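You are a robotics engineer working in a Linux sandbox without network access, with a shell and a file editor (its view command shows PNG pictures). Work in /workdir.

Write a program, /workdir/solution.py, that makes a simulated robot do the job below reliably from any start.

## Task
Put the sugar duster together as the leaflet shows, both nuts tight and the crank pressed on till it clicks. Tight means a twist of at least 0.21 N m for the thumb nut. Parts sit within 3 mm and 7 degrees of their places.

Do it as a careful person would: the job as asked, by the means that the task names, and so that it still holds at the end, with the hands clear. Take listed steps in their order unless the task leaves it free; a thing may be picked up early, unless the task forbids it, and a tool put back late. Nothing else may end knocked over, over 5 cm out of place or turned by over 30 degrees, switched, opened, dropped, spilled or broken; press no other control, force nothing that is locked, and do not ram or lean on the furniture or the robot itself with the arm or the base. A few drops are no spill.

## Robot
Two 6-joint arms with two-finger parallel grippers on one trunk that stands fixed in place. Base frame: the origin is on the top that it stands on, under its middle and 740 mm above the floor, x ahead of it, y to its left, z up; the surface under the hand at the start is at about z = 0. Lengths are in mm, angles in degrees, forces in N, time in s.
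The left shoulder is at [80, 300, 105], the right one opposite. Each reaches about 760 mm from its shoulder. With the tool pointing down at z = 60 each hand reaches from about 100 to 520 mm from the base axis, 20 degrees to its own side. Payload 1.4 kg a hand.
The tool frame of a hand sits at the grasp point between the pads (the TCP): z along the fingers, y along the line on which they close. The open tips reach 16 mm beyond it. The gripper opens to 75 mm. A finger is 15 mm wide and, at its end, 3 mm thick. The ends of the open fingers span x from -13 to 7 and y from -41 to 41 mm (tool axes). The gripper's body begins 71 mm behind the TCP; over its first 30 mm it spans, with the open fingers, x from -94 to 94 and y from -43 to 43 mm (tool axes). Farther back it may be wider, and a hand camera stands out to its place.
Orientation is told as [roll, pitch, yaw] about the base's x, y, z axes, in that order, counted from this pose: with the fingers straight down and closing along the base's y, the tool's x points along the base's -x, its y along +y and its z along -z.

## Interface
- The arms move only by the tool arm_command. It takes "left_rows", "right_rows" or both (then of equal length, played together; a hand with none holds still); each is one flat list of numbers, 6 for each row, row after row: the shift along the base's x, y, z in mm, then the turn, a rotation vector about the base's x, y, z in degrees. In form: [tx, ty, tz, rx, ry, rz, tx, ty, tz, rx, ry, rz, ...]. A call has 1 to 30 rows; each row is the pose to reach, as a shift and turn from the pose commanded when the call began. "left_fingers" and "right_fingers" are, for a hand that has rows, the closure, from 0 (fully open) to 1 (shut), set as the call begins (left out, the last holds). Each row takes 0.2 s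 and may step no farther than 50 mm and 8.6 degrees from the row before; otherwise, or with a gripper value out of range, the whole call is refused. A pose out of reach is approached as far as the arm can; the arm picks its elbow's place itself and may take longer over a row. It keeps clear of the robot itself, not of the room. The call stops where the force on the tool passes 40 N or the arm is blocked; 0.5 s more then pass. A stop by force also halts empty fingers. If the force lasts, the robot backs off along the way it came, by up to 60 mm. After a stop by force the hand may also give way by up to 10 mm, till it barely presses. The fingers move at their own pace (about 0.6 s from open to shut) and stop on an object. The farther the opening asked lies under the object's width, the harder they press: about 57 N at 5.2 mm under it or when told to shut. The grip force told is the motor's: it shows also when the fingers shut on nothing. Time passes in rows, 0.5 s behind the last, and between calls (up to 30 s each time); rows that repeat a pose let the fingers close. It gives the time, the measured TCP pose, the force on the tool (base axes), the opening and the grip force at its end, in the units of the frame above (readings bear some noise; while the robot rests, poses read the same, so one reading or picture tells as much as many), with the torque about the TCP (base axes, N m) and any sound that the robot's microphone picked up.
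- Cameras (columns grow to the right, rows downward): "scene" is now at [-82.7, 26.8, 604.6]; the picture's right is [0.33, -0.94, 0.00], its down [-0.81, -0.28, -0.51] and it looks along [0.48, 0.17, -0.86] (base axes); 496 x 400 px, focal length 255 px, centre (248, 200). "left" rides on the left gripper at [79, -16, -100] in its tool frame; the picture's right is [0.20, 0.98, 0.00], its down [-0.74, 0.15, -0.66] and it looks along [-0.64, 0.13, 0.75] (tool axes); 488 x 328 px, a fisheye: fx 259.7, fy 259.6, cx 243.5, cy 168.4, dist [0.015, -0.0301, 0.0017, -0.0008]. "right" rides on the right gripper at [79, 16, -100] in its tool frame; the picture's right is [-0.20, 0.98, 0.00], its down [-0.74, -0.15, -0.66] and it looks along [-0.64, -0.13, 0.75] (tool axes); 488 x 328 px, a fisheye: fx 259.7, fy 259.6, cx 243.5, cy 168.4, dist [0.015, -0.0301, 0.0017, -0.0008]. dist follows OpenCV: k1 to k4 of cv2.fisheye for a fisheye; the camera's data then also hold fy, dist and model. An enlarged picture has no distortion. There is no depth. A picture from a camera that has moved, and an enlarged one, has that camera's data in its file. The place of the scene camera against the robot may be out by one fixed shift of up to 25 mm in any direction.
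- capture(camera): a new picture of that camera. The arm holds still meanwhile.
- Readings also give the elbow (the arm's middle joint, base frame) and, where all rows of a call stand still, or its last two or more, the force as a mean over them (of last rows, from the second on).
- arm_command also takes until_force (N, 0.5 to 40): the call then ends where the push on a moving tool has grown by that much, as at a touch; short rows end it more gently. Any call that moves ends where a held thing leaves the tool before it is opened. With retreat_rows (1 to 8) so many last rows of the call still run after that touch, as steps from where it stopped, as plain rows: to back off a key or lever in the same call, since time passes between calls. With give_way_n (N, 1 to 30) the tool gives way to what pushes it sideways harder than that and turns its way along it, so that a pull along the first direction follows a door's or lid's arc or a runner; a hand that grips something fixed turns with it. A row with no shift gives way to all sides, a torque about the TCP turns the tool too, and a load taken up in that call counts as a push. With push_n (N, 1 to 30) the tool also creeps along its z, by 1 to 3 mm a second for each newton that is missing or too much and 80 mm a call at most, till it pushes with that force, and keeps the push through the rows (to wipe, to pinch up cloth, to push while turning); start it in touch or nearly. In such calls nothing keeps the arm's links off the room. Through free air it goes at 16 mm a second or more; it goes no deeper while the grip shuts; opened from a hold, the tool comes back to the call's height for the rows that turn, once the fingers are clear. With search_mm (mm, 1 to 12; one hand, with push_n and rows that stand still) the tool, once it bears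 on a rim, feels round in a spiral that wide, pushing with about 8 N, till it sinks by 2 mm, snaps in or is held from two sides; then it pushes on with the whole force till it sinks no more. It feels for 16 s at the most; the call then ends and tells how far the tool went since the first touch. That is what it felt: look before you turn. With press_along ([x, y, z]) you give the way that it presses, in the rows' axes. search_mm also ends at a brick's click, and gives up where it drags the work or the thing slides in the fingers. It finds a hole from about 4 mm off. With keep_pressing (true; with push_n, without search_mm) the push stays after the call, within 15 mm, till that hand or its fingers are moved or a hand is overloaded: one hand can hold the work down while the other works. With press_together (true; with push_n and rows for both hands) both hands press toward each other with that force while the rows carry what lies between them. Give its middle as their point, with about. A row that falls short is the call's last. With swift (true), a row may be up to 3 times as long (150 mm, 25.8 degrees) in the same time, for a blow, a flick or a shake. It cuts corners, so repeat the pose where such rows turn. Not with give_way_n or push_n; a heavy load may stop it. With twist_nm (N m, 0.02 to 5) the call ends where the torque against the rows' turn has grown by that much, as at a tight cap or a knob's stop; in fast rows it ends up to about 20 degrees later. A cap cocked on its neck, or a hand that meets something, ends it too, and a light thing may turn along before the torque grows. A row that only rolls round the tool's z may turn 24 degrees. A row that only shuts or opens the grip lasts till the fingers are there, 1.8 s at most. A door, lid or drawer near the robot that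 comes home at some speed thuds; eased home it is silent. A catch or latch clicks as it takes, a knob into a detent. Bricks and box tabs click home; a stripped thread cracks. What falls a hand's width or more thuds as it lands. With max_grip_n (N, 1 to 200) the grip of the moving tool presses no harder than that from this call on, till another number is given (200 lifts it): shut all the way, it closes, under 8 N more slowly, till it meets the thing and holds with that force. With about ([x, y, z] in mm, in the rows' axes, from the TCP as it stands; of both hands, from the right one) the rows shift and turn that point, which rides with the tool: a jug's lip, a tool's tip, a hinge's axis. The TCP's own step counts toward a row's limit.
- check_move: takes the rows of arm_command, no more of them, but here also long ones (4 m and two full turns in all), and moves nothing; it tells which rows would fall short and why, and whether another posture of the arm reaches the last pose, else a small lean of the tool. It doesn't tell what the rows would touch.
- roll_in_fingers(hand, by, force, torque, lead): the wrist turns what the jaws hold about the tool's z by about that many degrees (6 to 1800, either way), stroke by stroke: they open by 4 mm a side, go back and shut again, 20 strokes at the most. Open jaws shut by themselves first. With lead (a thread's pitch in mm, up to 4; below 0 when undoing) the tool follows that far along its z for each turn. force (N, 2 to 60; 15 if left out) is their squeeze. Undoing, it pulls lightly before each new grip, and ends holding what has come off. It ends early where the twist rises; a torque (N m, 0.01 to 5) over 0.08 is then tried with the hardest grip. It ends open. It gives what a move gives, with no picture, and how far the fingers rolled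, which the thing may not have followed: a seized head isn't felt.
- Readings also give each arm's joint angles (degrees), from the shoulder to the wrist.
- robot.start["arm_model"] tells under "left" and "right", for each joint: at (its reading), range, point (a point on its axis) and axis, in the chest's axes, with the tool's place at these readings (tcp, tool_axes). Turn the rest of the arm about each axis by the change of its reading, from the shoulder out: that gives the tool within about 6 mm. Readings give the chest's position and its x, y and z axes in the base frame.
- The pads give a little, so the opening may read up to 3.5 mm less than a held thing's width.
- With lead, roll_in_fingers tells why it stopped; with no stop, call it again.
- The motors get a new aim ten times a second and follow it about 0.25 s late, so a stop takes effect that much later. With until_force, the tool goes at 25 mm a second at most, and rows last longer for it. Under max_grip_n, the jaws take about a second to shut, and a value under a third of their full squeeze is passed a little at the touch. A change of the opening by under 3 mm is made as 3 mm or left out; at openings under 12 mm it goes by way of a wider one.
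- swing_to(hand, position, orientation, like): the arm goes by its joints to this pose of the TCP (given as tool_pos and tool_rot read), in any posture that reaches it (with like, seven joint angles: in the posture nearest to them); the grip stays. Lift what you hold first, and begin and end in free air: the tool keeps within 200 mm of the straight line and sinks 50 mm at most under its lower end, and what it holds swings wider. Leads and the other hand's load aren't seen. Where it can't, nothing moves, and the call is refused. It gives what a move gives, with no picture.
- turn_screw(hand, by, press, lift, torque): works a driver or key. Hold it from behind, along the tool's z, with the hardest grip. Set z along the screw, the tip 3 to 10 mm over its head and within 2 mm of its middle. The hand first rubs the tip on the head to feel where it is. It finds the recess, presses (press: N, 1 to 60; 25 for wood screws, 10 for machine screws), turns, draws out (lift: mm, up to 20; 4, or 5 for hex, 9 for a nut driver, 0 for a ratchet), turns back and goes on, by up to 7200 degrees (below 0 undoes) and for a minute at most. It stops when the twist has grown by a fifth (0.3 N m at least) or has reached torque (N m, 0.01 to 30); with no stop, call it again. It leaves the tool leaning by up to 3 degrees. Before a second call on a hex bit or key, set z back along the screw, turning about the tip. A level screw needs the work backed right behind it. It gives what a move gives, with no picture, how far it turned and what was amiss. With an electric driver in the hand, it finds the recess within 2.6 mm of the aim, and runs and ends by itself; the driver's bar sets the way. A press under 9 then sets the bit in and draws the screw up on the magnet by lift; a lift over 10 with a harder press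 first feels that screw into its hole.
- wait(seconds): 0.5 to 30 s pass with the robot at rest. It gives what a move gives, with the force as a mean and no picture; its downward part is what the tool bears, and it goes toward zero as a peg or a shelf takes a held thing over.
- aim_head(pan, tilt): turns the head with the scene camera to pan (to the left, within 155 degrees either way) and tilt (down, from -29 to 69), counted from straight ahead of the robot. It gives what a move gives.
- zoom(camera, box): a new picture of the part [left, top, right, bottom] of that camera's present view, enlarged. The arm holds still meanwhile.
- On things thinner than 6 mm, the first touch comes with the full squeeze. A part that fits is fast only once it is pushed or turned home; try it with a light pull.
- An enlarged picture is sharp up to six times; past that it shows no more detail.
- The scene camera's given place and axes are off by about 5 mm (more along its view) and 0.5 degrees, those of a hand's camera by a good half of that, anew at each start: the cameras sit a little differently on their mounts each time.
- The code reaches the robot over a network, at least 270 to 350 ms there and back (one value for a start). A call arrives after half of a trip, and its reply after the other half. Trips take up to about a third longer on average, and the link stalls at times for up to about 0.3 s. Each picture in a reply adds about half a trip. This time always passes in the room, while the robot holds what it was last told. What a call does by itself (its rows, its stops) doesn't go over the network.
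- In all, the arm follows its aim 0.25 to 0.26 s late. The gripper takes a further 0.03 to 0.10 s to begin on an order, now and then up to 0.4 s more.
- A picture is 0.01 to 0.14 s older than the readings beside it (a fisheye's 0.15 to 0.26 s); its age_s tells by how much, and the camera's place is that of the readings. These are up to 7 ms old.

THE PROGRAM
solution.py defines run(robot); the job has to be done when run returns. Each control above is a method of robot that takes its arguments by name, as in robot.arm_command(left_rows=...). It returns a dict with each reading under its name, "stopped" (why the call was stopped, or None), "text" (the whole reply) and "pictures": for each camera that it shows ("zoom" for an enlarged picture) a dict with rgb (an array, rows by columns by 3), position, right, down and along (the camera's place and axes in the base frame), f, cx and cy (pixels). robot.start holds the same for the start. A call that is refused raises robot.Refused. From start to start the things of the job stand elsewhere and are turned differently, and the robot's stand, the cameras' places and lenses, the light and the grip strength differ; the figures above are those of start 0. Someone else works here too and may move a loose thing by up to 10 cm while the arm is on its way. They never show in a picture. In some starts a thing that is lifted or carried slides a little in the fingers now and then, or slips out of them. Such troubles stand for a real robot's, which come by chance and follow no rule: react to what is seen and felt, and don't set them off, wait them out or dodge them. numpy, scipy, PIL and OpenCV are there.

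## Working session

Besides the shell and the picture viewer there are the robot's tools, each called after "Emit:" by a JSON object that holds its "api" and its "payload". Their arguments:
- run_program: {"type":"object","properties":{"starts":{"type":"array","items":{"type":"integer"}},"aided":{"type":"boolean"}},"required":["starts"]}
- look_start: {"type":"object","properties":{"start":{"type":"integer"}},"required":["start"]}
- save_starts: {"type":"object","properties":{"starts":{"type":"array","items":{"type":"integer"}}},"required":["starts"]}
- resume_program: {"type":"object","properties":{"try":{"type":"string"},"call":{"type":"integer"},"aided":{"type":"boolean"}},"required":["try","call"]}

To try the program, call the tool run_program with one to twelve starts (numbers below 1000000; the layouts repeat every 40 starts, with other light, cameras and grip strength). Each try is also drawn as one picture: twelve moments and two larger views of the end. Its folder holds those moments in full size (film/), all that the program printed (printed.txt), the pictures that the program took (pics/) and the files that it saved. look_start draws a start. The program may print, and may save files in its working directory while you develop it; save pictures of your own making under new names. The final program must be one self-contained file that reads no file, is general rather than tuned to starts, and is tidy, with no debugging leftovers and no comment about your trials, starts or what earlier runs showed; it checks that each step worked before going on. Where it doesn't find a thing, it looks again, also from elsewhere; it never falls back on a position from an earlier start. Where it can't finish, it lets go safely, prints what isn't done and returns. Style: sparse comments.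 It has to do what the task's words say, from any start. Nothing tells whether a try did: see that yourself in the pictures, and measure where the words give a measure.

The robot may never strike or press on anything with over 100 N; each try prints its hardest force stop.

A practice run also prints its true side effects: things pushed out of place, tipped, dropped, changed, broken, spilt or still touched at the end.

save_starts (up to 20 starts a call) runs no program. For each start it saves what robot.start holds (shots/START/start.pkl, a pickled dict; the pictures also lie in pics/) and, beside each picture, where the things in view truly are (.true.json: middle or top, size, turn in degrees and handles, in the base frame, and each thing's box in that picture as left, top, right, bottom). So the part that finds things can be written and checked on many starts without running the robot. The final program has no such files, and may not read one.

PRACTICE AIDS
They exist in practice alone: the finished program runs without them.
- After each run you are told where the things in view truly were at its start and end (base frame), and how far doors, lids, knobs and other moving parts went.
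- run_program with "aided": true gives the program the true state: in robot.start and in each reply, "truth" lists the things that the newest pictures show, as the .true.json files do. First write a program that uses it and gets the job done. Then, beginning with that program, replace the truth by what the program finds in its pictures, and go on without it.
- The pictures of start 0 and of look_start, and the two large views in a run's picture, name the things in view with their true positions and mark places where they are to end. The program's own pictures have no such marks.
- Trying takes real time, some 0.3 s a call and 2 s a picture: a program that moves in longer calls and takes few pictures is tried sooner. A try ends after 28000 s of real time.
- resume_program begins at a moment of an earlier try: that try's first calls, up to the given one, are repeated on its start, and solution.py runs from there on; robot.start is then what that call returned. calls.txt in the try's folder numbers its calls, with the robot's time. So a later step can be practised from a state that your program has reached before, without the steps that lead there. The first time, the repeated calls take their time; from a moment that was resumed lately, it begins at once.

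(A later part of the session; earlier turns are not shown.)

```bash
cd /workdir; cat src/j_job.py
```

```text
# ---------------------------------------------------------------- the job

@dataclass
class Step:
    """A part's seat in the base's frame, and the heights over it at which the part has to find an opening."""
    kind: Kind
    on: Kind
    x: float
    z: float
    gates: tuple


STEPS = [Step(RING, BASE, 0, 14, (24,)), Step(PAN, BASE, 0, 23, (15,)), Step(GRID, PAN, 0, 27, (20,)),
         Step(COLUMN, BASE, -SPAN, 14, (30,)), Step(COLUMN, BASE, SPAN, 14, (30,)), Step(BRIDGE, COLUMN, 0, 119, (19,)),
         Step(NUT, COLUMN, -SPAN, 129, (9,)), Step(NUT, COLUMN, SPAN, 129, (9,)),
         Step(COLLAR, BRIDGE, 0, 113, (16,)), Step(TUBE, COLLAR, 0, 132, (11,)), Step(CUP, TUBE, 0, 138, (46,)),
         Step(PADDLE, CUP, 0, 142, (51,)), Step(LID, CUP, 0, 187, (44, 6)), Step(BUSH, PADDLE, 0, 193, (38, 10)),
         Step(CRANK, PADDLE, 0, 220, (11,))]


FIRST_TURN = 60
TIGHT, WRIST_FRICTION = .33, .09  # N m
NUT_GRIP = Grip((0, 0, 4.5), 28)


class Job(Hands):
    def see_assembly(self, arm, doubt, count=None):
        """Corrects the assembly's pose to what the hand camera sees from here."""
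        view = arm.look(np.vstack([apply(self.base.T, corners(125, 75, 14)), self.built[-1].box()]), .05)
        level = upright(*self.base.T[:2, 3], 0, yaw_of(self.base.T))
        match = Fit(view, self.assembly()[:count], level, spread(doubt, doubt, 1.2, .25, .25, .4 * doubt), self.covers(arm, self.built[:count])).best()
        log('  assembly %.2f/%d' % (match.share, match.count), logm(inv(level) @ match.T))
        if match.share < .5:
            raise Trouble('the base is not where it was seen')
        self.move_assembly(match.T)

    def see_part(self, arm, view, thing, doubt=1.):
        cov = spread(doubt, doubt, .5 * doubt, .3 * doubt, .3 * doubt, .3 * doubt if thing.kind.symmetry else .01)
        match = Fit(view, [(thing.kind.shape, pose())], thing.T, cov, self.covers(arm, [thing])).best()
        log('  %s %.2f/%d' % (thing.kind.name, match.share, match.count), logm(inv(thing.T) @ match.T))
        return match

    def bearers(self, step):
        things = [t for t in self.built if t.kind is step.on]
        if step.kind is NUT:
            return [min(things, key=lambda t: norm(t.T[:3, 3] - apply(self.base.T, [step.x, 0, 0])))]
        return things

    def seat(self, step):
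        """Where the part is to end, as its bearers stand now."""
        seat = self.base.T @ pose((step.x, 0, step.z))
        if step.on is not BASE:
            tops = np.array([apply(inv(seat) @ t.T, [0, 0, t.kind.height]) for t in self.bearers(step)])
            yaw = wrap(np.degrees(np.arctan2(*(tops[1] - tops[0])[1::-1])), 180) if len(tops) == 2 else 0
            seat = seat @ upright(*tops.mean(0)[:2], 0, yaw)
        return seat

    def sight_seat(self, step, gate, wide):
        load, arm = self.load, self.load.plan.arm
        load.thing.T = arm.tool() @ load.T
        if wide:
            self.see_assembly(arm, 3)
        mouth = Thing(step.kind, raised(self.seat(step), gate - 15))
        view = arm.look(np.r_[load.thing.box(3), mouth.box(3)], .03)
        self.see_load(1, view)
        for thing in [] if step.on is BASE else self.bearers(step):
            match = self.see_part(arm, view, thing)
            if match.share > .5 and match.count > 40:
                thing.T = match.T

    def height(self, goal):
        return -self.load.plan.arm.miss(self.load.T, goal)[2]

    def push(self, goal, force, shake=0):
        """Bears down on the load where it is, shaking the wrist less and less."""
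        arm, t = self.load.plan.arm, np.arange(12) * np.pi / 2.5
        way = np.sign(arm.rates(goal[:3, 3])[2]) * [0, -1, -1, 0, 0, 0]
        aim = arm.joints(raised(goal, self.height(goal)) @ inv(self.load.T)) + arm.sag + SLIDING * way
        aim += arm.lead(goal[:3, 3], force)
        swings = np.c_[np.zeros((len(t), 3)), np.cos(t), 1.2 * np.sin(t), 2 * np.cos(t + .8)] * np.linspace(1, .4, len(t))[:, None]
        arm.send([*(aim + shake * swings), aim] if shake else [aim] * 3)

    def sink(self, goal, aim, enough):
        """Lowers the load along the goal's axis toward the aim, and tells whether it gets low enough."""
        arm = self.load.plan.arm
        arm.slide(raised(goal, aim) @ inv(self.load.T), 3, learn=False)
        for shake in 0, 1.8, 2.8:
            height = self.height(goal)
            log('  sink to', enough, 'at %.2f' % height, arm.miss(self.load.T, goal), arm.force)
            if height < enough:
                return True
            self.push(goal, 1.5 if shake else 3, shake)
            if self.height(goal) < height - 1:
                arm.slide(raised(goal, aim) @ inv(self.load.T), 3, learn=False)
        log('  sink to', enough, 'at %.2f' % self.height(goal), arm.miss(self.load.T, goal), arm.force)
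        return self.height(goal) < enough

    def enter(self, step):
        """Brings the load over its seat and through the gates."""
        load, arm, kind = self.load, self.load.plan.arm, step.kind
        yaw = yaw_of(inv(self.seat(step)) @ load.plan.seat)
        weights = np.array([1, 1, .35, .4, .4, 1.7 if kind is BRIDGE else .4 if kind.symmetry else .1])
        self.travel(arm, arm.joints(raised(load.plan.seat, step.gates[0] + 16) @ inv(load.T)))
        self.sight_seat(step, step.gates[0], True)
        for gate in step.gates:
            for attempt in range(6):
                arm.slide(raised(spun(self.seat(step), yaw), gate + 11) @ inv(load.T), 4)
                self.sight_seat(step, gate, attempt > 0 and step.on is BASE)
                goal = spun(self.seat(step), yaw)
                arm.approach(load.T, raised(goal, gate), weights, (6.5, 2.5))
                log('  over gate', arm.miss(load.T, raised(goal, gate)))
                arm.nudge(load.T, raised(goal, gate - 4), weights, learn=False)
                if self.sink(goal, gate - 7, gate - 1.8) if kind is NUT else self.sink(goal, gate - 9, gate - 3.5):
                    break
                arm.slide(raised(arm.tool(), 12), 4)
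            else:
                raise Trouble(f'the {kind.name} does not go in')
        return goal

    def arc(self, arm, nut, G):
        """The widest range of turns round the nut that the hand can make."""
        angles, others = np.arange(-180, 360, 6), [t for t in self.things() if t is not nut]
        free = np.array([all(arm.leeway(arm.joints(raised(spun(nut.T, a), h) @ G, exact=False)) > 7 for h in (-7, 22))
                         for a in angles])
        if free.any():
            free[free] = clearances([hand_balls(arm, spun(nut.T, a) @ G, 40) for a in angles[free]], others).min(1) > 8
        runs = [list(run) for ok, run in itertools.groupby(range(len(angles)), free.__getitem__) if ok]
        return angles[max(runs, key=len, default=[0])]

    def stroke(self, arm, T, G, start, end, force=0, pace=7, **options):
        n = 1 + int(abs(end - start) / pace)
        path = [arm.joints(spun(T, a) @ G) + arm.lead(T[:3, 3], force) for a in np.linspace(start, end, n + 1)[1:]]
        arm.follow(path, learn=False, **options)

    def drive(self, arm, T, G, angle, last, slow):
        """One stroke with the nut in the fingers, in small steps once it resists. Gives the twists read."""
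        if not slow:
            try:
                self.stroke(arm, T, G, angle, last, twist_nm=.12)
                return []
            except Trouble:
                if 'torque' not in arm.reply['stopped']:
                    raise
                angle = last + (yaw_of(inv(spun(T, last - 20)) @ arm.tool() @ inv(G)) % 360 - 20)
        twists = [0]
        while angle > last and twists[-1] < TIGHT:
            self.stroke(arm, T, G, angle, angle - 3, hold=2)
            angle -= 3
            twists.append(arm.torque[2] - WRIST_FRICTION)
            log('  a %.0f' % angle, arm.miss(inv(G), spun(T, angle)), arm.torque, arm.opening, arm.reply['time_s'])
        return twists

    def tighten(self, step, nut):
        """Runs the nut down, stroke by stroke, till the twist has risen far enough."""
        options = [(arm, NUT_GRIP.tool(0, tilt)) for arm in self.arms for tilt in TILTS]
        arcs = [self.arc(arm, nut, G) for arm, G in options]
        best = np.argmax([len(arc) + 4 * (np.abs(arm.q - PARKED).max() > 8) for arc, (arm, _) in zip(arcs, options)])
        (arm, G), first, last = options[best], arcs[best][-1], arcs[best][0]
        log('tighten', arm.hand, lean_of(G @ pose(R=DOWN)), first, last)
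        if first - last < 30:
            raise Trouble('no hand can turn the nut')
        yaw, twists = yaw_of(nut.T), []
        self.travel(arm, arm.joints(raised(spun(nut.T, first), 22) @ G), opening=42)
        for count in range(3600 // (first - last)):
            if count % 5 == 0:
                if not self.spot(arm, arm.look(nut.box(8)), nut, 2.5):
                    raise Trouble('the nut is not where it was seen')
                nut.T = upright(*nut.T[:3, 3], yaw)
                arm.slide(spun(nut.T, first) @ G, 4, learn=count == 0)
            arm.grip(0, max_grip_n=200)
            if not 22 < arm.opening < 29:
                raise Trouble('the nut was not caught')
            twists = self.drive(arm, nut.T, G, first, last, 0 < len(twists) < 6 or max(twists, default=0) > .1)
            log('  stroke', count, arm.miss(inv(G), spun(nut.T, last)), arm.torque, arm.opening, arm.reply['time_s'])
            arm.relax(40)
            if max(twists, default=0) >= TIGHT:
                arm.slide(raised(arm.tool(), 22), 5, learn=False)
                return self.check_seat(arm, step, nut, 0, 3)
            nut.T = raised(nut.T, (last - first) / 360 * (not twists))
            self.stroke(arm, nut.T, G, last, first)
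        raise Trouble('the nut does not get tight')

    def press(self, step, goal):
        """Presses the crank on, harder and harder, till it clicks, and brings the hopper back to the middle."""
        load, arm = self.load, self.load.plan.arm
        for force in range(8, 34, 3):
            self.push(goal, force)
            log('  press', force, arm.miss(load.T, goal), arm.force, arm.opening)
            if 'snap' in arm.reply['text'] or 'click' in arm.reply['text']:
                break
        else:
            raise Trouble('the crank does not click on')
        self.clicked = True
        arm.send([arm.q + arm.sag] * 3)
        for _ in range(3):
            self.see_assembly(arm, 2, 9)
            self.see_load(2)
            middle = self.base.T @ pose((0, 0, step.z))
            goal = pose(middle[:3, 3], goal[:3, :3])
            log('  centre', arm.miss(load.T, goal))
            if norm(arm.miss(load.T, goal)[:2]) < 1:
                break
            arm.approach(load.T, goal, np.array([1, 1, .3, .3, .3, .1]), [self.height(goal)], 2)

    def target(self, step):
        seats = [spun(self.seat(step), a) for a in (turns(step.kind) if step.kind is not CRANK else (0, 180))]
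        passes = [pose(), pose((0, 0, step.gates[0] + 14))]
        return Target(seats, passes + [upright(0, 0, 6, -FIRST_TURN - 5)] * (step.kind is NUT))

    def check_seat(self, arm, step, thing, height=0, slack=2):
        """Looks whether the part sits at its place."""
        self.see_assembly(arm, 2)
        match = self.see_part(arm, arm.look(thing.box(8)), thing, 3)
        off = inv(self.base.T @ pose((step.x, 0, step.z + height))) @ match.T
        log('  PLACED', logm(off))
        thing.T = match.T
        if match.share < .5 or off[2, 3] > slack or norm(off[:2, 3]) > 5 or lean_of(off) > 3:
            raise Trouble(f'the {thing.kind.name} does not sit in its place')
        thing.T = self.base.T @ upright(step.x + off[0, 3], off[1, 3], step.z + height, yaw_of(off))

    def fit(self, step):
        kind, seat = step.kind, self.seat(step)
        thing = min((t for t in self.loose if t.kind is kind), key=lambda t: norm((t.T - seat)[:3, 3]), default=None)
        if not thing:
            raise Trouble(f'the {kind.name} was not found')
        self.last = thing
        self.fetch(thing, self.target(step))
        arm, goal = self.load.plan.arm, self.enter(step)
        if kind is NUT:
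            self.stroke(arm, raised(goal, 6), inv(self.load.T), 0, -FIRST_TURN, force=3)
        elif kind is CRANK:
            self.press(step, goal)
        else:
            self.sink(goal, -4, 2.5)
        thing.T = raised(goal, 6 * (kind is NUT))
        self.release()
        self.built.append(thing)
        try:
            self.check_seat(arm, step, thing, 6 * (kind is NUT), 4 if kind is NUT else 2)
        except Trouble:
            self.loose.append(self.built.pop())
            raise

    def back_off(self, arm):
        """Lifts the hand straight out of where it is, as far as the arm reaches."""
        T = arm.tool()
        heights = [h for h in range(10, 70, 10) if arm.leeway(arm.joints(raised(T, h))) > 3]
        if heights and np.abs(arm.q - PARKED).max() > 8:
            arm.slide(raised(T, heights[-1]), 5, learn=False)

    def recover(self):
        """Empties and clears the hands, and brings what is known of the table up to date."""
        if self.load and not self.load.held():
            self.last.T, self.load = self.load.plan.arm.tool() @ self.load.T, None
        for arm in self.arms:
            if not self.load and arm.opening < 58:
                arm.relax(arm.opening + 9)
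            self.back_off(arm)
        if self.load:
            self.set_aside()
        self.follow_base()
        if self.missing():
            self.look_again(self.last.T[:3, 3])

    def attempt(self, action, *arguments):
        for _ in range(4):
            try:
                return action(*arguments)
            except Trouble as trouble:
                log('TROUBLE', trouble, max(a.reply['time_s'] for a in self.arms))
                self.recover()
        action(*arguments)

    def assemble(self):
        for step in STEPS[len(self.built) - 1:]:
            self.attempt(self.fit, step)
            if step.kind is NUT:
                self.attempt(self.tighten, step, self.built[-1])
            log('DONE', step.kind.name)
        self.park_idle()
```

```bash
cd /workdir; cat src/a_math.py src/b_shape.py src/c_vision.py
```

```text
"""Assembles the sugar duster in the order of its leaflet. Lengths are in mm, angles in degrees."""
import itertools
from dataclasses import dataclass, field

import cv2
import numpy as np
from scipy.spatial import ConvexHull
from scipy.spatial.transform import Rotation

norm = np.linalg.norm


class Trouble(Exception):
    """A step did not work out."""


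# ---------------------------------------------------------------- poses

def turn(axis, angle):
    c, s = np.cos(np.radians(angle)), np.sin(np.radians(angle))
    i, j = (axis + 1) % 3, (axis + 2) % 3
    R = np.eye(3)
    R[i, i], R[i, j], R[j, i], R[j, j] = c, -s, s, c
    return R


def pose(p=(0, 0, 0), R=np.eye(3)):
    T = np.eye(4)
    T[:3, :3], T[:3, 3] = R, p
    return T


def upright(x, y, z, yaw=0):
    return pose((x, y, z), turn(2, yaw))


def raised(T, height):
    return pose((0, 0, height)) @ T


def spun(T, angle):
    return T @ upright(0, 0, 0, angle)


def facing_away(T):
    return T if T[:2, 0] @ T[:2, 3] > 0 else spun(T, 180)


def inv(T):
    return pose(-T[:3, :3].T @ T[:3, 3], T[:3, :3].T)


def apply(T, P):
    return np.asarray(P, float) @ T[:3, :3].T + T[:3, 3]


def expm(x):
    return pose(x[:3], cv2.Rodrigues(np.radians(x[3:], dtype=float))[0])


def logm(T):
    return np.r_[T[:3, 3], Rotation.from_matrix(T[:3, :3]).as_rotvec(degrees=True)]


def yaw_of(T):
    return np.degrees(np.arctan2(T[1, 0] - T[0, 1], T[0, 0] + T[1, 1]))


def lean_of(T):
    return np.degrees(np.arccos(np.clip(T[2, 2], -1, 1)))


def wrap(angle, period=360):
    return (angle + period / 2) % period - period / 2


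def spread(*sigmas):
    return np.diag(np.square(sigmas, dtype=float))


def axes(right, down, along):
    U, _, V = np.linalg.svd(np.array([right, down, along]).T)
    return U @ V


# ---------------------------------------------------------------- shapes

class Cylinder:
    def __init__(self, r, z0, z1, at=(0, 0)):
        self.r, self.z0, self.z1, self.at = r, z0, z1, np.array(at)

    def span(self, P, D):
        Q = P[:, :2] - self.at
        a, b = (D[:, :2] ** 2).sum(1) + 1e-12, (Q * D[:, :2]).sum(1)
        w = np.sqrt(np.maximum(b * b - a * ((Q * Q).sum(1) - self.r ** 2), 0))
        t = (np.array([self.z0, self.z1]) - P[:, 2:]) / (D[:, 2:] + 1e-12)
        return np.maximum((-b - w) / a, t.min(1)), np.minimum((-b + w) / a, t.max(1))

    def distance(self, P):
        side = np.hypot(P[:, 0] - self.at[0], P[:, 1] - self.at[1]) - self.r
        end = np.maximum(self.z0 - P[:, 2], P[:, 2] - self.z1)
        return np.where((side > 0) & (end > 0), np.hypot(side, end), np.maximum(side, end))


class Hull:
    def __init__(self, corners):
        planes = np.unique(ConvexHull(corners).equations.round(6), axis=0)
        self.normals, self.offsets = planes[:, :3], planes[:, 3]

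    def span(self, P, D):
        rate = D @ self.normals.T + 1e-12
        t = -(P @ self.normals.T + self.offsets) / rate
        return np.where(rate < 0, t, -1e9).max(1), np.where(rate > 0, t, 1e9).min(1)

    def distance(self, P):
        return (P @ self.normals.T + self.offsets).max(1)


def corners(hx, hy, z, at=(0, 0), yaw=0):
    return (np.array([[-hx, -hy, z], [hx, -hy, z], [hx, hy, z], [-hx, hy, z]]) + [*at, 0]) @ turn(2, yaw).T


def block(hx, hy, z0, z1, at=(0, 0), yaw=0):
    return Hull(np.r_[corners(hx, hy, z0, at, yaw), corners(hx, hy, z1, at, yaw)])


class Shape:
    """Solids that block sight and motion, and the edges that show in a picture."""

    def __init__(self):
        self.solids, self.lines, self.circles, self.cones = [], [], [], []

    def solid(self, body, hole=None):
        self.solids.append((body, hole))
        return self

    def tube(self, r, z0, z1, bore=0, at=(0, 0)):
        return self.solid(Cylinder(r, z0, z1, at), Cylinder(bore, z0 - 99, z1 + 99, at) if bore else None)

    def lathe(self, *profile, at=(0, 0)):
        """Edges of a turned face, given as (radius, height) pairs; it has a contour where it rises."""
        self.circles += [(*at, z, r, 0) for r, z in profile]
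        self.cones += [(*at, *a, *b) for a, b in zip(profile, profile[1:]) if b[1] - a[1] > 2]
        return self

    def wire(self, r, z, half):
        self.circles += [(0, 0, z, r, half), (0, 0, z, r, -half)]
        return self

    def loop(self, points):
        self.lines += zip(points, np.roll(points, 1, 0))
        return self

    def box(self, hx, hy, z0, z1, at=(0, 0), yaw=0, bore=0):
        low, high = corners(hx, hy, z0, at, yaw), corners(hx, hy, z1, at, yaw)
        self.lines += zip(low, high)
        if bore:
            self.loop(corners(bore, bore, z1, at, yaw))
        hole = block(bore, bore, z0 - 99, z1 + 99, at, yaw) if bore else None
        return self.loop(high).solid(Hull(np.r_[low, high]), hole)

    def outline(self, eye, step):
        """Points along the edges as seen from the eye, and the edges' directions there."""
        lines, P, D = list(self.lines), [], []
        for x, y, r0, z0, r1, z1 in self.cones:
            level = r0 + (r1 - r0) * (eye[2] - z0) / (z1 - z0)
            half = np.arccos(np.clip(level / (np.hypot(eye[0] - x, eye[1] - y) + 1e-9), -1, 1))
            for a in np.arctan2(eye[1] - y, eye[0] - x) + np.array([-half, half]):
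                lines.append([np.array([x + r * np.cos(a), y + r * np.sin(a), z]) for r, z in ((r0, z0), (r1, z1))])
        for a, b in lines:
            n = max(2, int(norm(b - a) / step))
            P.append(a + (b - a) * (np.arange(n)[:, None] + .5) / n)
            D.append(np.tile((b - a) / norm(b - a), (n, 1)))
        for x, y, z, r, half in self.circles:
            t = np.linspace(0, 2 * np.pi, max(8, int(2 * np.pi * r / step)), endpoint=False)
            P.append(np.c_[x + r * np.cos(t), y + r * np.sin(t), z + 0 * t])
            D.append(np.c_[-np.sin(t), np.cos(t), 0 * t])
            if half:
                sideways = np.cross(D[-1], eye - P[-1])
                P[-1] += np.sign(half) * max(abs(half), .27 * step) * sideways / norm(sideways, axis=1)[:, None]
        return np.vstack(P), np.vstack(D)

    def hides(self, eye, P):
        reach = norm(eye - P, axis=1)
        D = (eye - P) / reach[:, None]
        hidden = np.zeros(len(P), bool)
        for body, hole in self.solids:
            a, b = body.span(P, D)
            a, b = np.maximum(a, 0), np.minimum(b, reach)
            depth = b - a
            if hole:
                c, d = hole.span(P, D)
                depth -= np.maximum(0, np.minimum(b, d) - np.maximum(a, c))
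            hidden |= depth > .4
        return hidden

    def seen(self, eye, step):
        P, D = self.outline(eye, step)
        shown = ~self.hides(eye, P)
        return P[shown], D[shown]

    def distance(self, P):
        return np.min([np.maximum(body.distance(P), -hole.distance(P)) if hole else body.distance(P)
                       for body, hole in self.solids], axis=0)


# ---------------------------------------------------------------- fitting shapes to pictures

class View:
    """A pinhole picture, taken from the camera pose T."""

    def __init__(self, picture, T):
        self.rgb, self.f, self.T = np.asarray(picture['rgb']), picture['f'], T
        self.centre = np.array([picture['cx'], picture['cy']]) - .5
        self.size = np.array(self.rgb.shape[1::-1])
        self.image = cv2.GaussianBlur(self.rgb.astype(np.float32), (0, 0), .8)
        self.gx = cv2.Sobel(self.image, -1, 1, 0, scale=1 / 8)
        self.gy = cv2.Sobel(self.image, -1, 0, 1, scale=1 / 8)
        self.maps, self.colours = None, None

    def pixels(self, P):
        C = (P - self.T[:3, 3]) @ self.T[:3, :3]
        return C[..., :2] / np.maximum(C[..., 2:], 1) * self.f + self.centre

    def ground(self, u, z):
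        rays = np.c_[(u - self.centre) / self.f, np.ones(len(u))] @ self.T[:3, :3].T
        return self.T[:3, 3] + rays * (z - self.T[2, 3]) / np.minimum(rays[:, 2:], -1e-6)

    def inside(self, u, border=3):
        return ((u > border) & (u < self.size - 1 - border)).all(-1)

    def across(self, P, D):
        u = self.pixels(P)
        t = self.pixels(P + .05 * D) - u
        return u, np.c_[-t[:, 1], t[:, 0]] / (norm(t, axis=1)[:, None] + 1e-12)

    def lookup(self, table, u, outside, *layer):
        shown = self.inside(u, 0)
        u = np.where(shown[..., None], u + .5, 0).astype(int)
        return np.where(shown, table[(*layer, u[..., 1], u[..., 0])], outside)

    def directions(self, P, D):
        n = self.across(P, D)[1]
        return np.round(np.arctan2(n[:, 1], n[:, 0]) * 8 / np.pi).astype(int) % 8

    def painted(self, colour):
        if self.colours is None:
            r, g, b = np.log(self.image + 8).transpose(2, 0, 1)
            red, yellow = (r - g > .5) & (b - g < .3), (b - g < -.42) & (r - g <= .5) & (r - g > -.1)
            plain, light = ~red & ~yellow & (r - g > -.17) & (b - g < .3), g - np.median(g)
            self.colours = dict(red=red, yellow=yellow, plain=plain, dark=plain & (light < -.2), pale=plain & (light > 0))
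        return self.colours[colour]

    def edge_maps(self):
        """Distance to the nearest edge, for each of eight edge directions."""
        if self.maps is None:
            angle, strength = slopes(self.gx, self.gy)
            dx, dy = ((16 * strength * f(angle)).astype(np.int16) for f in (np.cos, np.sin))
            edge = cv2.Canny(dx, dy, 30, 60, L2gradient=True) > 0
            alike = [edge & (np.abs(np.cos(angle - k * np.pi / 8)) > .94) for k in range(8)]
            self.maps = np.array([cv2.distanceTransform((~a).astype(np.uint8), cv2.DIST_L2, 3) for a in alike])
        return self.maps

    def edges_near(self, u, n, reach):
        """Offsets along n and strengths of the three best edges at each point."""
        steps = np.arange(-reach - 1, reach + 1.01, .5)
        X, Y = ((u[:, i, None] + n[:, i, None] * steps).astype(np.float32) for i in (0, 1))
        gx, gy = (cv2.remap(g, X, Y, cv2.INTER_CUBIC) for g in (self.gx, self.gy))
        nx, ny = n[:, 0, None, None], n[:, 1, None, None]
        a, along = np.sqrt(((gx * nx + gy * ny) ** 2).mean(2)), np.sqrt(((gy * nx - gx * ny) ** 2).mean(2))
        m = a[:, 1:-1]
        peak = np.where((m > a[:, :-2]) & (m >= a[:, 2:]) & (m > 1.2) & (along[:, 1:-1] < .5 * m + .3), m, 0)
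        i, k = np.arange(len(u))[:, None], np.argsort(-peak, axis=1)[:, :3]
        bend = np.minimum(a[i, k] - 2 * a[i, k + 1] + a[i, k + 2], -1e-6)
        return np.where(peak[i, k] > 0, steps[k + 1] + .25 * (a[i, k] - a[i, k + 2]) / bend, 1e3), peak[i, k]


def slopes(gx, gy):
    xx, yy, xy = (gx * gx).mean(2), (gy * gy).mean(2), (gx * gy).mean(2)
    return .5 * np.arctan2(2 * xy, xx - yy), np.sqrt((xx + yy) / 2 + np.hypot((xx - yy) / 2, xy))


@dataclass
class Match:
    T: np.ndarray
    share: float = 0.
    count: int = 0
    information: np.ndarray = None


class Fit:
    """Finds the pose T of a rigid group of (shape, pose in the group) behind (shape, world pose) covers."""

    def __init__(self, view, group, T, cov, covers=()):
        self.view, self.group, self.prior, self.cov, self.covers = view, group, T, cov, list(covers)
        self.weight = np.linalg.inv(cov)

    def visible(self, T, spacing):
        eye = self.view.T[:3, 3]
        step = spacing * norm(eye - T[:3, 3]) / self.view.f
        parts = [(shape.outline(apply(inv(T @ S), eye), step), S) for shape, S in self.group]
        P = np.vstack([apply(S, p) for (p, _), S in parts])
        D = np.vstack([d @ S[:3, :3].T for (_, d), S in parts])
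        W = apply(T, P)
        keep = np.flatnonzero(self.view.inside(self.view.pixels(W)))
        for shape, S in [(shape, T @ S) for shape, S in self.group] + self.covers:
            S = inv(S)
            keep = keep[~shape.hides(apply(S, eye), apply(S, W[keep]))]
        return P[keep], D[keep]

    def search(self, seed):
        T, view, rng = self.prior, self.view, np.random.default_rng(seed)
        P, D = self.visible(T, 5)
        if len(P) < 12:
            return T
        some = rng.permutation(len(P))[:160]
        P, D = P[some], D[some]
        way = view.directions(apply(T, P), D @ T[:3, :3].T)
        best, cov = np.zeros((1, 6)), self.cov
        for cap in (24, 14, 9, 6, 4, 3):
            X = np.r_[best, rng.multivariate_normal(best[:10].mean(0), cov, 1200 if len(best) == 1 else 400)]
            R = T[:3, :3] @ Rotation.from_rotvec(X[:, 3:], degrees=True).as_matrix()
            u = view.pixels(P @ R.transpose(0, 2, 1) + apply(T, X[:, :3])[:, None])
            miss = np.minimum(view.lookup(view.edge_maps(), u, .7 * cap, way) / cap, 1)
            best = X[np.argsort(miss.mean(1) + .002 * ((X @ self.weight) * X).sum(1))[:24]]
            cov = 1.3 * np.cov(best.T) + 1e-3 * self.cov
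        return T @ expm(best[0])

    def refine(self, T):
        view = self.view
        slack = max(1, .25 * view.f / norm(view.T[:3, 3] - T[:3, 3]))
        for reach, sigma in ((6, 3), (4, 1.5), (3, .8 * slack), (1 + slack, .6 * slack)):
            P, D = self.visible(T, 4)
            if len(P) < 12:
                return Match(T)
            u, n = view.across(apply(T, P), D @ T[:3, :3].T)
            offsets, strengths = view.edges_near(u, n, reach)
            rows = np.arange(len(P))
            for _ in range(4):
                E = offsets - ((view.pixels(apply(T, P)) - u) * n).sum(1)[:, None]
                W = np.minimum(strengths / 6, 1) / (1 + (E / sigma) ** 2) ** 2
                e, w = E[rows, W.argmax(1)], .2 * W.max(1)
                S = inv(view.T) @ T
                C = apply(S, P)
                g = np.c_[n, -(n * C[:, :2]).sum(1) / C[:, 2]] * view.f / C[:, 2:] @ S[:3, :3]
                J = np.c_[g, np.radians(np.cross(P, g))]
                H = (J.T * w) @ J
                T = T @ expm(np.linalg.solve(H + self.weight, (J.T * w) @ e + self.weight @ logm(inv(T) @ self.prior)))
        return Match(T, np.mean(np.abs(e) < slack), len(P), H)

    def best(self, enough=.75, tries=3):
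        found = []
        for seed in range(tries):
            found.append(self.refine(self.search(seed)))
            if found[-1].share > enough:
                break
        return max(found, key=lambda match: match.share * min(match.count, 40))
```

```bash
cd /workdir; cat src/d_parts.py src/e_arm.py
```

```text
# ---------------------------------------------------------------- the kit

@dataclass
class Grip:
    """The fingers close on this width round a point of the part, their lowest corner at its height."""
    at: tuple
    width: float
    azimuths: tuple = (0,)

    def tool(self, azimuth, tilt):
        x = .5 + tilt / 12
        rise = max((corner - x) * np.sin(np.radians(tilt)) for corner in (-5, 6.5))
        return pose(np.add(self.at, [0, 0, rise]), tool_axes(azimuth, tilt)) @ pose((-x, 0, -16))


@dataclass(eq=False)
class Kind:
    """A sort of part. Its frame is under the middle of its foot; a symmetry of 0 means round."""
    name: str
    shape: Shape
    radius: float
    height: float
    paint: list
    grips: list = field(default_factory=list)
    symmetry: float = 0
    squeeze: float = 200


@dataclass(eq=False)
class Thing:
    kind: Kind
    T: np.ndarray

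    def item(self):
        return self.kind.shape, self.T

    def box(self, border=0):
        r = self.kind.radius + border
        t = np.radians(np.arange(0, 360, 45))
        return apply(self.T, [(r * np.cos(a), r * np.sin(a), z) for a in t for z in (0, self.kind.height)])


SPAN = 98


def base_shape():
    shape = Shape().solid(block(124.7, 74.65, 0, 13.4)).loop(corners(124.7, 74.65, 13.4))
    shape.tube(4, 14, 38).lathe((4, 14), (4, 37), (3, 38))
    for x in (-SPAN, SPAN):
        shape.box(13.85, 13.85, 14, 44, (x, 0), bore=8.3)
    return shape


def ring_shape():
    return Shape().tube(16, 0, 9, 5.45).lathe((16, 0), (16, 9), (5.45, 9), (4.45, 8))


def pan_shape():
    return (Shape().tube(61, 0, 4).tube(62.4, 6, 14, 62).tube(65.7, 19, 20, 64.4).tube(10, 0, 22)
            .lathe((61, 0), (66, 20), (64.4, 20), (60.5, 4), (10, 4), (10, 22), (8, 24)))


def grid_shape():
    shape = Shape().tube(16, 0, 26, 11.5).lathe((16, 0), (16, 26), (11.5, 26)).tube(57, 7.7, 7.75, 55)
    for r in np.linspace(23.5, 56, 5):
        shape.wire(r, 7.75, .6)
    return shape


def column_shape():
    return Shape().box(8, 8, 2, 105).loop(corners(8, 8, 2)).tube(2.9, 105, 123).lathe((2.9, 105), (2.9, 123), (2, 124))


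def bridge_shape(r=31.9, bore=22.2, half=13, length=112, hole=3.9):
    shape = Shape().tube(r, 0, 10, bore).lathe((r, 0), (r, 10), (bore, 10), (bore, 0))
    for s in (-1, 1):
        shape.solid(block((length - 26) / 2, half, 0, 10, (s * (length + 26) / 2, 0))).lathe((hole, 10), at=(s * SPAN, 0))
        for z in (0, 10):
            edge = np.array([(s * x, y, z) for x, y in ((30, -half), (length, -half), (length, half), (30, half))])
            shape.lines += zip(edge, edge[1:])
    return shape


def nut_shape():
    return Shape().tube(7.7, 0, 4).tube(13.7, 4, 14, 3.25).lathe((7.7, 0), (7.7, 4), (13.7, 4), (13.7, 14), (3.25, 14))


def collar_shape(cup=24.4, floor=19):
    return (Shape().tube(21, 2, 16, 17).tube(28, 16, floor, 17).tube(28, floor, 30, cup)
            .lathe((19.1, 0), (21, 2), (21, 16), (28, 16), (28, 30), (cup, 30), (cup, floor), (17, floor)))


def tube_shape():
    return Shape().tube(24, 1, 52, 21).lathe((24, 1), (24, 52), (21, 52), (21, 0))


def cup_shape(bore=17.7, body=20.5, under=46, low=1):
    return (Shape().tube(body, low, under, bore).tube(27, under, 55, bore)
            .lathe((body, low), (body, under), (27, under), (27, 55), (bore, 55)))


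def paddle_shape(r=17, fin=14.2, half=1.3, shaft=4, shoulder=79, tip=3):
    shape = Shape().tube(shaft, 0, shoulder).tube(tip, shoulder, 89)
    shape.lathe((shaft, fin), (shaft, shoulder), (tip, shoulder), (tip, 88))
    for yaw in range(0, 360, 60):
        shape.box((r - 4) / 2, half, 0, fin, ((r + 4) / 2, 0), yaw)
    return shape


def lid_shape():
    return (Shape().tube(17.3, 1, 6, 7.4).tube(27, 6, 16, 7.4)
            .lathe((17.3, 1), (17.3, 6), (27, 6), (27, 16), (7.4, 16)))


def bush_shape():
    return Shape().tube(7, .8, 10, 4.3).tube(12, 10, 20, 4.3).lathe((7, .8), (7, 10), (12, 10), (12, 20), (4.3, 20))


def crank_shape():
    return (Shape().tube(11, 0, 15.2).tube(9, 15, 17.3).lathe((11, 0), (11, 15.2), (9.1, 17.3))
            .box(21.5, 6, 0, 7, (30.5, 0)).tube(5.7, 7, 29.5, at=(46, 0)).tube(7.5, 22, 26, at=(46, 0))
            .lathe((5.7, 7), (8, 25.5), (6, 29.5), at=(46, 0)))


def tray_shape(hx, hy):
    return Shape().solid(block(hx, hy, 0, 12), block(hx - 7, hy - 7, -9, 99)).loop(corners(hx, hy, 12.1))


def room_shape():
    """The leaflet and the walls, as they stand behind and beside the hopper tray."""
    leaflet = Hull([(x, y, z) for y in (-262, 166) for x, z in ((168, 0), (215, 300), (360, 0), (360, 300))])
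    return Shape().solid(leaflet).solid(block(200, 1500, 0, 900, (555, 0))).solid(block(1500, 200, 0, 900, (0, -525)))


def dabs(colour, r, z, at=(0, 0)):
    t = np.radians(np.arange(20, 360, 45))
    return [(colour, np.c_[at[0] + r * np.cos(t), at[1] + r * np.sin(t), z + 0 * t])]


ASKEW = (0, -20, 20, -35, 35, -48, 48)
BASE = Kind('base', base_shape(), 146, 44, [('pale', corners(110, 60, 14)), ('pale', corners(50, 45, 14))], symmetry=180)
RING = Kind('bearing ring', ring_shape(), 16, 9, dabs('pale', 11, 9), [Grip((0, 0, 1.5), 32)])
PAN = Kind('catch pan', pan_shape(), 66, 24, dabs('plain', 35, 4), [Grip((0, 0, 7), 20)])
GRID = Kind('wire grid', grid_shape(), 57, 26, dabs('red', 13.5, 26), [Grip((0, 0, 11), 32)])
COLUMN = Kind('column', column_shape(), 12, 124, dabs('plain', 4, 70), [Grip((0, 0, 78), 16)], 90)
BRIDGE = Kind('bridge', bridge_shape(), 113, 10, dabs('red', 27, 10) + [('red', corners(80, 7, 10))],
              [Grip((0, 0, -1), 64, ASKEW)], 180)
NUT = Kind('thumb nut', nut_shape(), 14, 14, dabs('yellow', 9, 14), [Grip((0, 0, 2.5), 28)])
COLLAR = Kind('spout collar', collar_shape(), 28, 30, dabs('dark', 25, 28), [Grip((0, 0, 19.5), 56)])
TUBE = Kind('hopper tube', tube_shape(), 24, 52, dabs('plain', 22.5, 52), [Grip((0, 0, 28), 48)])
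CUP = Kind('sieve cup', cup_shape(), 27, 55, dabs('yellow', 22, 55), [Grip((0, 0, 47), 54)], squeeze=20)
PADDLE = Kind('paddle', paddle_shape(), 17, 89, dabs('plain', 2, 40), [Grip((0, 0, 60), 8, (0, -15, 15, 30))], 60)
LID = Kind('lid', lid_shape(), 27, 16, dabs('red', 18, 16), [Grip((0, 0, 9), 54)])
BUSH = Kind('bush', bush_shape(), 12, 20, dabs('yellow', 8.5, 20), [Grip((0, 0, 13), 24)])
CRANK = Kind('crank', crank_shape(), 53, 30, dabs('dark', 6, 17) + dabs('red', 3, 24, (46, 0)),
             [Grip((0, 0, 3), 22, ASKEW + tuple(a + 180 for a in ASKEW))], 360)

HOLDER = Kind('holder', Shape().box(14.5, 14.5, 0, 20, bore=9).loop(corners(14.5, 14.5, 0)), 21, 20, [], symmetry=90)
HOPPER_TRAY = Kind('hopper tray', tray_shape(160, 135).solid(block(17, 4, 0, 12, (118, 70))).solid(
    block(17, 4, 0, 12, (118, -70))), 210, 13, [], symmetry=180)
PAN_TRAY = Kind('pan tray', tray_shape(160, 145), 216, 13, [], symmetry=180)
TRAY_SIZES = {HOPPER_TRAY: (160, 135), PAN_TRAY: (160, 145)}
ROOM = Kind('room', room_shape(), 2000, 900, [])
POST = Kind('post', Shape().tube(50, 0, 700), 50, 700, [])
SHOULDER = Kind('shoulder', Shape().tube(52, 0, 150).solid(block(38, 102, 0, 21)), 110, 150, [])


# ---------------------------------------------------------------- the arms

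DOWN = np.diag([-1., 1, -1])
LOWEST, HIGHEST = np.array([-148, -88, 22, -88, 2, -118]), np.array([173, 118, 175, 88, 178, 118])
STIFFNESS = np.radians([80, 80, 80, 10, 10, 10])  # N m per degree
SLIDING = np.array([.33, 1.15, .65, .65, .7, .5])  # lag of a joint that moves
STICKING = np.array([.55, 1.6, .95, .85, .95, .8])  # lag at which it breaks loose
LEAST_STEP = np.array([.3, .6, .3, .2, .2, .3])
SCATTER = np.array([.08, .25, .12, .07, .07, .1])  # of the place where a joint stops
BENDING = np.array([0, .035, .1, .26, 1.4, 0])  # degrees per N m between motor and link
# Unknown at the start: the joints' zeros, the place of the arm's root and that of its camera.
ARM_ERRORS = np.array([1.5, .8, 1, 3.5, 3, 3.5, 10, 6, 4, .5, .7, .01, 1.8, 1.8, 1.8, .25, .25, .25])
TIP = np.array([.5, 0, 16])


def tool_axes(azimuth, tilt):
    return turn(2, azimuth) @ turn(1, -tilt) @ DOWN


def finger(side, growth=0):
    rings = ((16, -5, 3), (-40, -62, 19), (-62, -97, 25))
    return np.array([(x, side * y, z + growth) for z, back, thick in rings
                     for x in (back - growth, 6.5 + growth) for y in (-growth / 2, thick + growth)])


FINGERS = {side: Shape().solid(Hull(finger(side, 1.5))) for side in (-1, 1)}


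class Arm:
    """One arm. Joint angles q are as read; poses T are true ones, by way of the fitted errors."""

    def __init__(self, robot, hand):
        self.robot, self.hand = robot, hand
        s = self.side = 1 if hand == 'left' else -1
        self.root = pose((60, 300 * s, 0))
        self.mount = pose((78.3, -16.2 * s, -99.6),
                          axes([.203 * s, .979, 0], [-.739, .153 * s, -.656], [-.643, .133 * s, .755]))
        self.lens = robot.start['pictures'][hand]
        self.errors, self.sag, self.way = np.zeros(len(ARM_ERRORS)), np.zeros(6), np.zeros(6)
        self.note(robot.start)
        self.aim, self.adrift = self.q, False

    def chain(self, q):
        s = self.side
        A = turn(2, -s * q[0])
        B, C, D = (A @ turn(1, a) for a in (q[1], q[1] + q[2] - 90, q[1] + q[2] + q[3] - 180))
        E = D @ turn(0, s * (q[4] - 90))
        F = E @ turn(2, s * q[5])
        points = np.cumsum([self.root[:3, 3] + [0, 0, 105], 20 * A[:, 0], 264 * B[:, 2], C @ [245, 0, 60],
                            -74 * D[:, 2], np.zeros(3)], axis=0)
        hinges = np.array([-s * A[:, 2], A[:, 1], A[:, 1], A[:, 1], s * D[:, 0], s * E[:, 2]])
        return pose(points[5] + F @ [-44.05, 0, -166.27], F @ DOWN), points, hinges

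    def solve(self, T):
        s, F = self.side, T[:3, :3] @ DOWN
        wrist = T[:3, 3] + F @ [44.05, 0, 166.27] - self.root[:3, 3] - [0, 0, 105]
        heading = np.degrees(np.arctan2(wrist[1], wrist[0]))
        G = turn(2, -heading) @ F
        pitch, forearm = np.arctan2(G[0, 2], G[2, 2]), np.hypot(245, 60)
        x, z = np.hypot(*wrist[:2]) - 20 + 74 * np.sin(pitch), wrist[2] + 74 * np.cos(pitch)
        bend = np.arccos(np.clip((x * x + z * z - 264 ** 2 - forearm ** 2) / (2 * 264 * forearm), -1, 1))
        q2 = np.arctan2(x, z) - np.arctan2(forearm * np.sin(bend), 264 + forearm * np.cos(bend))
        q3 = bend + np.arctan2(60, 245)
        return np.degrees([np.radians(-s * heading), q2, q3, pitch + np.pi - q2 - q3,
                           np.pi / 2 - s * np.arcsin(np.clip(G[1, 2], -1, 1)), s * np.arctan2(G[1, 0], G[1, 1])])

    def droop(self, q):
        T, P, hinges = self.chain(q)
        centres = np.r_[(P[:4] + P[1:5]) / 2, [P[4], P[4] + 70 * T[:3, 2]]]
        masses = np.array([0, 1, 1, .4, .4, .7])
        levers = np.array([masses[j:] @ (centres[j:] - P[j]) for j in range(6)])
        return BENDING * 9.81e-3 * (levers[:, 0] * hinges[:, 1] - levers[:, 1] * hinges[:, 0])

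    def tool(self, q=None, errors=None):
        q, errors = self.q if q is None else q, self.errors if errors is None else errors
        return self.root @ expm(errors[6:12]) @ inv(self.root) @ self.chain(q + errors[:6] + self.droop(q))[0]

    def camera(self, q=None, errors=None):
        return self.tool(q, errors) @ self.mount @ expm((self.errors if errors is None else errors)[12:])

    def joints(self, T, exact=True):
        q = self.solve(self.root @ inv(self.root @ expm(self.errors[6:12])) @ T) - self.errors[:6]
        return q - self.droop(q) if exact else q

    def leeway(self, q):
        return min((q - LOWEST).min(), (HIGHEST - q).min())

    def note(self, reply):
        R = Rotation.from_euler('xyz', reply[self.hand + '_tool_rot'], degrees=True).as_matrix() @ DOWN
        T, angles = pose(reply[self.hand + '_tool_pos'], R), np.delete(reply[self.hand + '_joint angles'], 2)
        read, P, hinges = self.chain(angles)
        J = np.r_[np.radians(np.cross(hinges, T[:3, 3] - P)).T, hinges.T, 2.5 * np.eye(6)]
        gap = np.r_[(T - read)[:3, 3], logm(T @ inv(read))[3:], np.zeros(6)]
        self.q = angles + np.linalg.lstsq(J, gap, rcond=None)[0]
        self.opening, self.reply = reply[self.hand + '_opening'], reply
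        self.force = np.array(reply[self.hand + '_wrist_force'])
        self.torque = np.array(reply[self.hand + '_wrist_torque'])

    def anchor(self):
        """Makes the robot's commanded pose the aim again, which a stop leaves a little off."""
        T = self.chain(self.aim)[0]
        angles = Rotation.from_matrix(T[:3, :3] @ DOWN).as_euler('xyz', degrees=True)
        try:
            self.note(self.robot.swing_to(hand=self.hand, position=T[:3, 3].tolist(), orientation=angles.tolist(),
                                          like=np.insert(self.aim, 2, 0).tolist()))
            self.sag, self.adrift = np.zeros(6), False
        except self.robot.Refused:
            log('anchor refused')
        log('anchor', self.aim - self.q, self.reply['time_s'])

    def send(self, aims, opening=None, **options):
        """Commands the joint angles one row each, with more rows where a step is too long."""
        path = [self.aim]
        for q in aims:
            step = logm(inv(self.chain(path[-1])[0]) @ self.chain(q)[0])
            n = 1 + int(max(norm(step[:3]) / 44, norm(step[3:]) / 7.6))
            path += list(np.linspace(path[-1], q, n + 1)[1:])
        if opening is not None:
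            options[self.hand + '_fingers'] = float(np.clip(1 - opening / 75, 0, 1))
        for i in range(1, len(path), 30):
            start, rows = self.chain(self.aim)[0], []
            for q in path[i:i + 30]:
                T = self.chain(q)[0]
                rows += [*(T - start)[:3, 3].tolist(), *logm(T @ inv(start))[3:].tolist()]
            self.note(self.robot.arm_command(**{self.hand + '_rows': rows}, **options))
            self.aim = self.q if self.reply['stopped'] else q
            if self.reply['stopped']:
                self.adrift = True
                raise Trouble(f"the {self.hand} arm stopped: {self.reply['stopped']}")

    def follow(self, path, hold=1, learn=True, **options):
        """Moves through the joint angles, leading each joint by its friction lag."""
        aims, last, moved = [], self.q, np.zeros(6)
        for q in path:
            moved = np.where((q - last) * moved < 0, 0, moved) + q - last
            self.way, last = np.where(np.abs(moved) > .15, np.sign(moved), self.way), q
            aims.append(np.clip(q + self.sag + SLIDING * self.way, LOWEST + 2, HIGHEST - 2))
        self.send(aims + aims[-1:] * hold, **options)
        if learn:
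            self.sag += np.where(np.abs(moved) > 1, np.clip(last - self.q, -.6, .6) * .7, 0)

    def slide(self, T, pace=8, **options):
        """Moves the tool in a straight line, by the pace in each row."""
        start = self.tool()
        step = logm(inv(start) @ T)
        n = 1 + int(max(norm(step[:3]), 5 * norm(step[3:])) / pace)
        self.follow([self.joints(start @ expm(step * (i + 1) / n)) for i in range(n)], **options)

    def rates(self, point):
        """How far a point that rides with the tool moves and turns for a degree of each joint."""
        _, P, hinges = self.chain(self.q + self.errors[:6])
        return np.r_[np.radians(np.cross(hinges, point - self.errors[6:9] - P)).T, hinges.T]

    def miss(self, G, goal):
        T = self.tool() @ G
        return np.r_[(goal - T)[:3, 3], logm(goal @ inv(T))[3:]]

    def nudge(self, G, goal, weights, learn=True):
        """One step of the tool's frame G toward the goal, by those joints that can make it cleanly."""
        J, miss = self.rates(goal[:3, 3]) * weights[:, None], self.miss(G, goal) * weights
        least, step = miss @ miss, np.zeros(6)
        for used in itertools.product((0, 1), repeat=6):
            trial = np.linalg.lstsq(J * used, miss, rcond=None)[0] * used
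            trial = np.sign(trial) * np.maximum(np.abs(trial), LEAST_STEP)
            scatter = SCATTER * used * np.where(trial * self.way < 0, 1.5, 1) * norm(J, axis=0)
            cost = np.sum((miss - J @ trial) ** 2) + scatter @ scatter + .03 * sum(used)
            if cost < least:
                least, step = cost, trial
        if not step.any():
            return False
        q, way = self.q, np.sign(step)
        aim = q + self.sag + step + SLIDING * way
        self.send([q + self.sag + way * np.maximum(STICKING, SLIDING + np.abs(step) / 2), aim, aim])
        self.way = np.where(way, way, self.way)
        log('     nudge', step, 'got', self.q - q, 'miss', self.miss(G, goal))
        if learn:
            self.sag += np.abs(way) * np.clip(q + step - self.q, -.4, .4) * .6
        return True

    def approach(self, G, goal, weights, heights, tries=4):
        """Comes down over the goal through the heights, and evens out at the last."""
        for height in heights:
            self.nudge(G, raised(goal, height), weights)
        for _ in range(tries):
            if not self.nudge(G, raised(goal, heights[-1]), weights * [1, 1, .5, 1, 1, 1]):
                break

    def lead(self, point, force, twist=0):
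        """The joints' lead that makes the point press down with the force and turn with the twist."""
        J = self.rates(point)
        return (-force * np.degrees(J[2]) / 1000 + twist * J[5]) / STIFFNESS

    def grip(self, opening, **options):
        self.send([self.aim] * 2, opening=opening, **options)

    def relax(self, opening):
        self.send([self.q + self.sag] * 2, opening=opening, max_grip_n=200)

    def fingers(self):
        T = self.tool()
        return [(shape, T @ pose((0, side * self.opening / 2, 0))) for side, shape in FINGERS.items()]

    def look(self, points, border=.06):
        """An enlarged picture that takes in the points."""
        T, lens = self.camera(), self.lens
        C = apply(inv(T), points)
        u = np.clip(C[:, :2] / np.maximum(C[:, 2:], 1), [-1.2, -1.15], [1.2, 1.15])
        middle, half = (u.min(0) + u.max(0)) / 2, np.ptp(u, axis=0).max() / 2 + border
        ends = middle + [[-half, 0], [half, 0]]
        ends *= (np.arctan(norm(ends, axis=1)) / norm(ends, axis=1))[:, None]
        (left, a), (right, b) = np.clip(ends * lens['f'] + [lens['cx'], lens['cy']], 0, [488, 326])
        box = [int(min(left, 448)), int((a + b) / 2), int(max(right, 40)), int((a + b) / 2) + 2]
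        return View(self.robot.zoom(camera=self.hand, box=box)['pictures']['zoom'], T)
```

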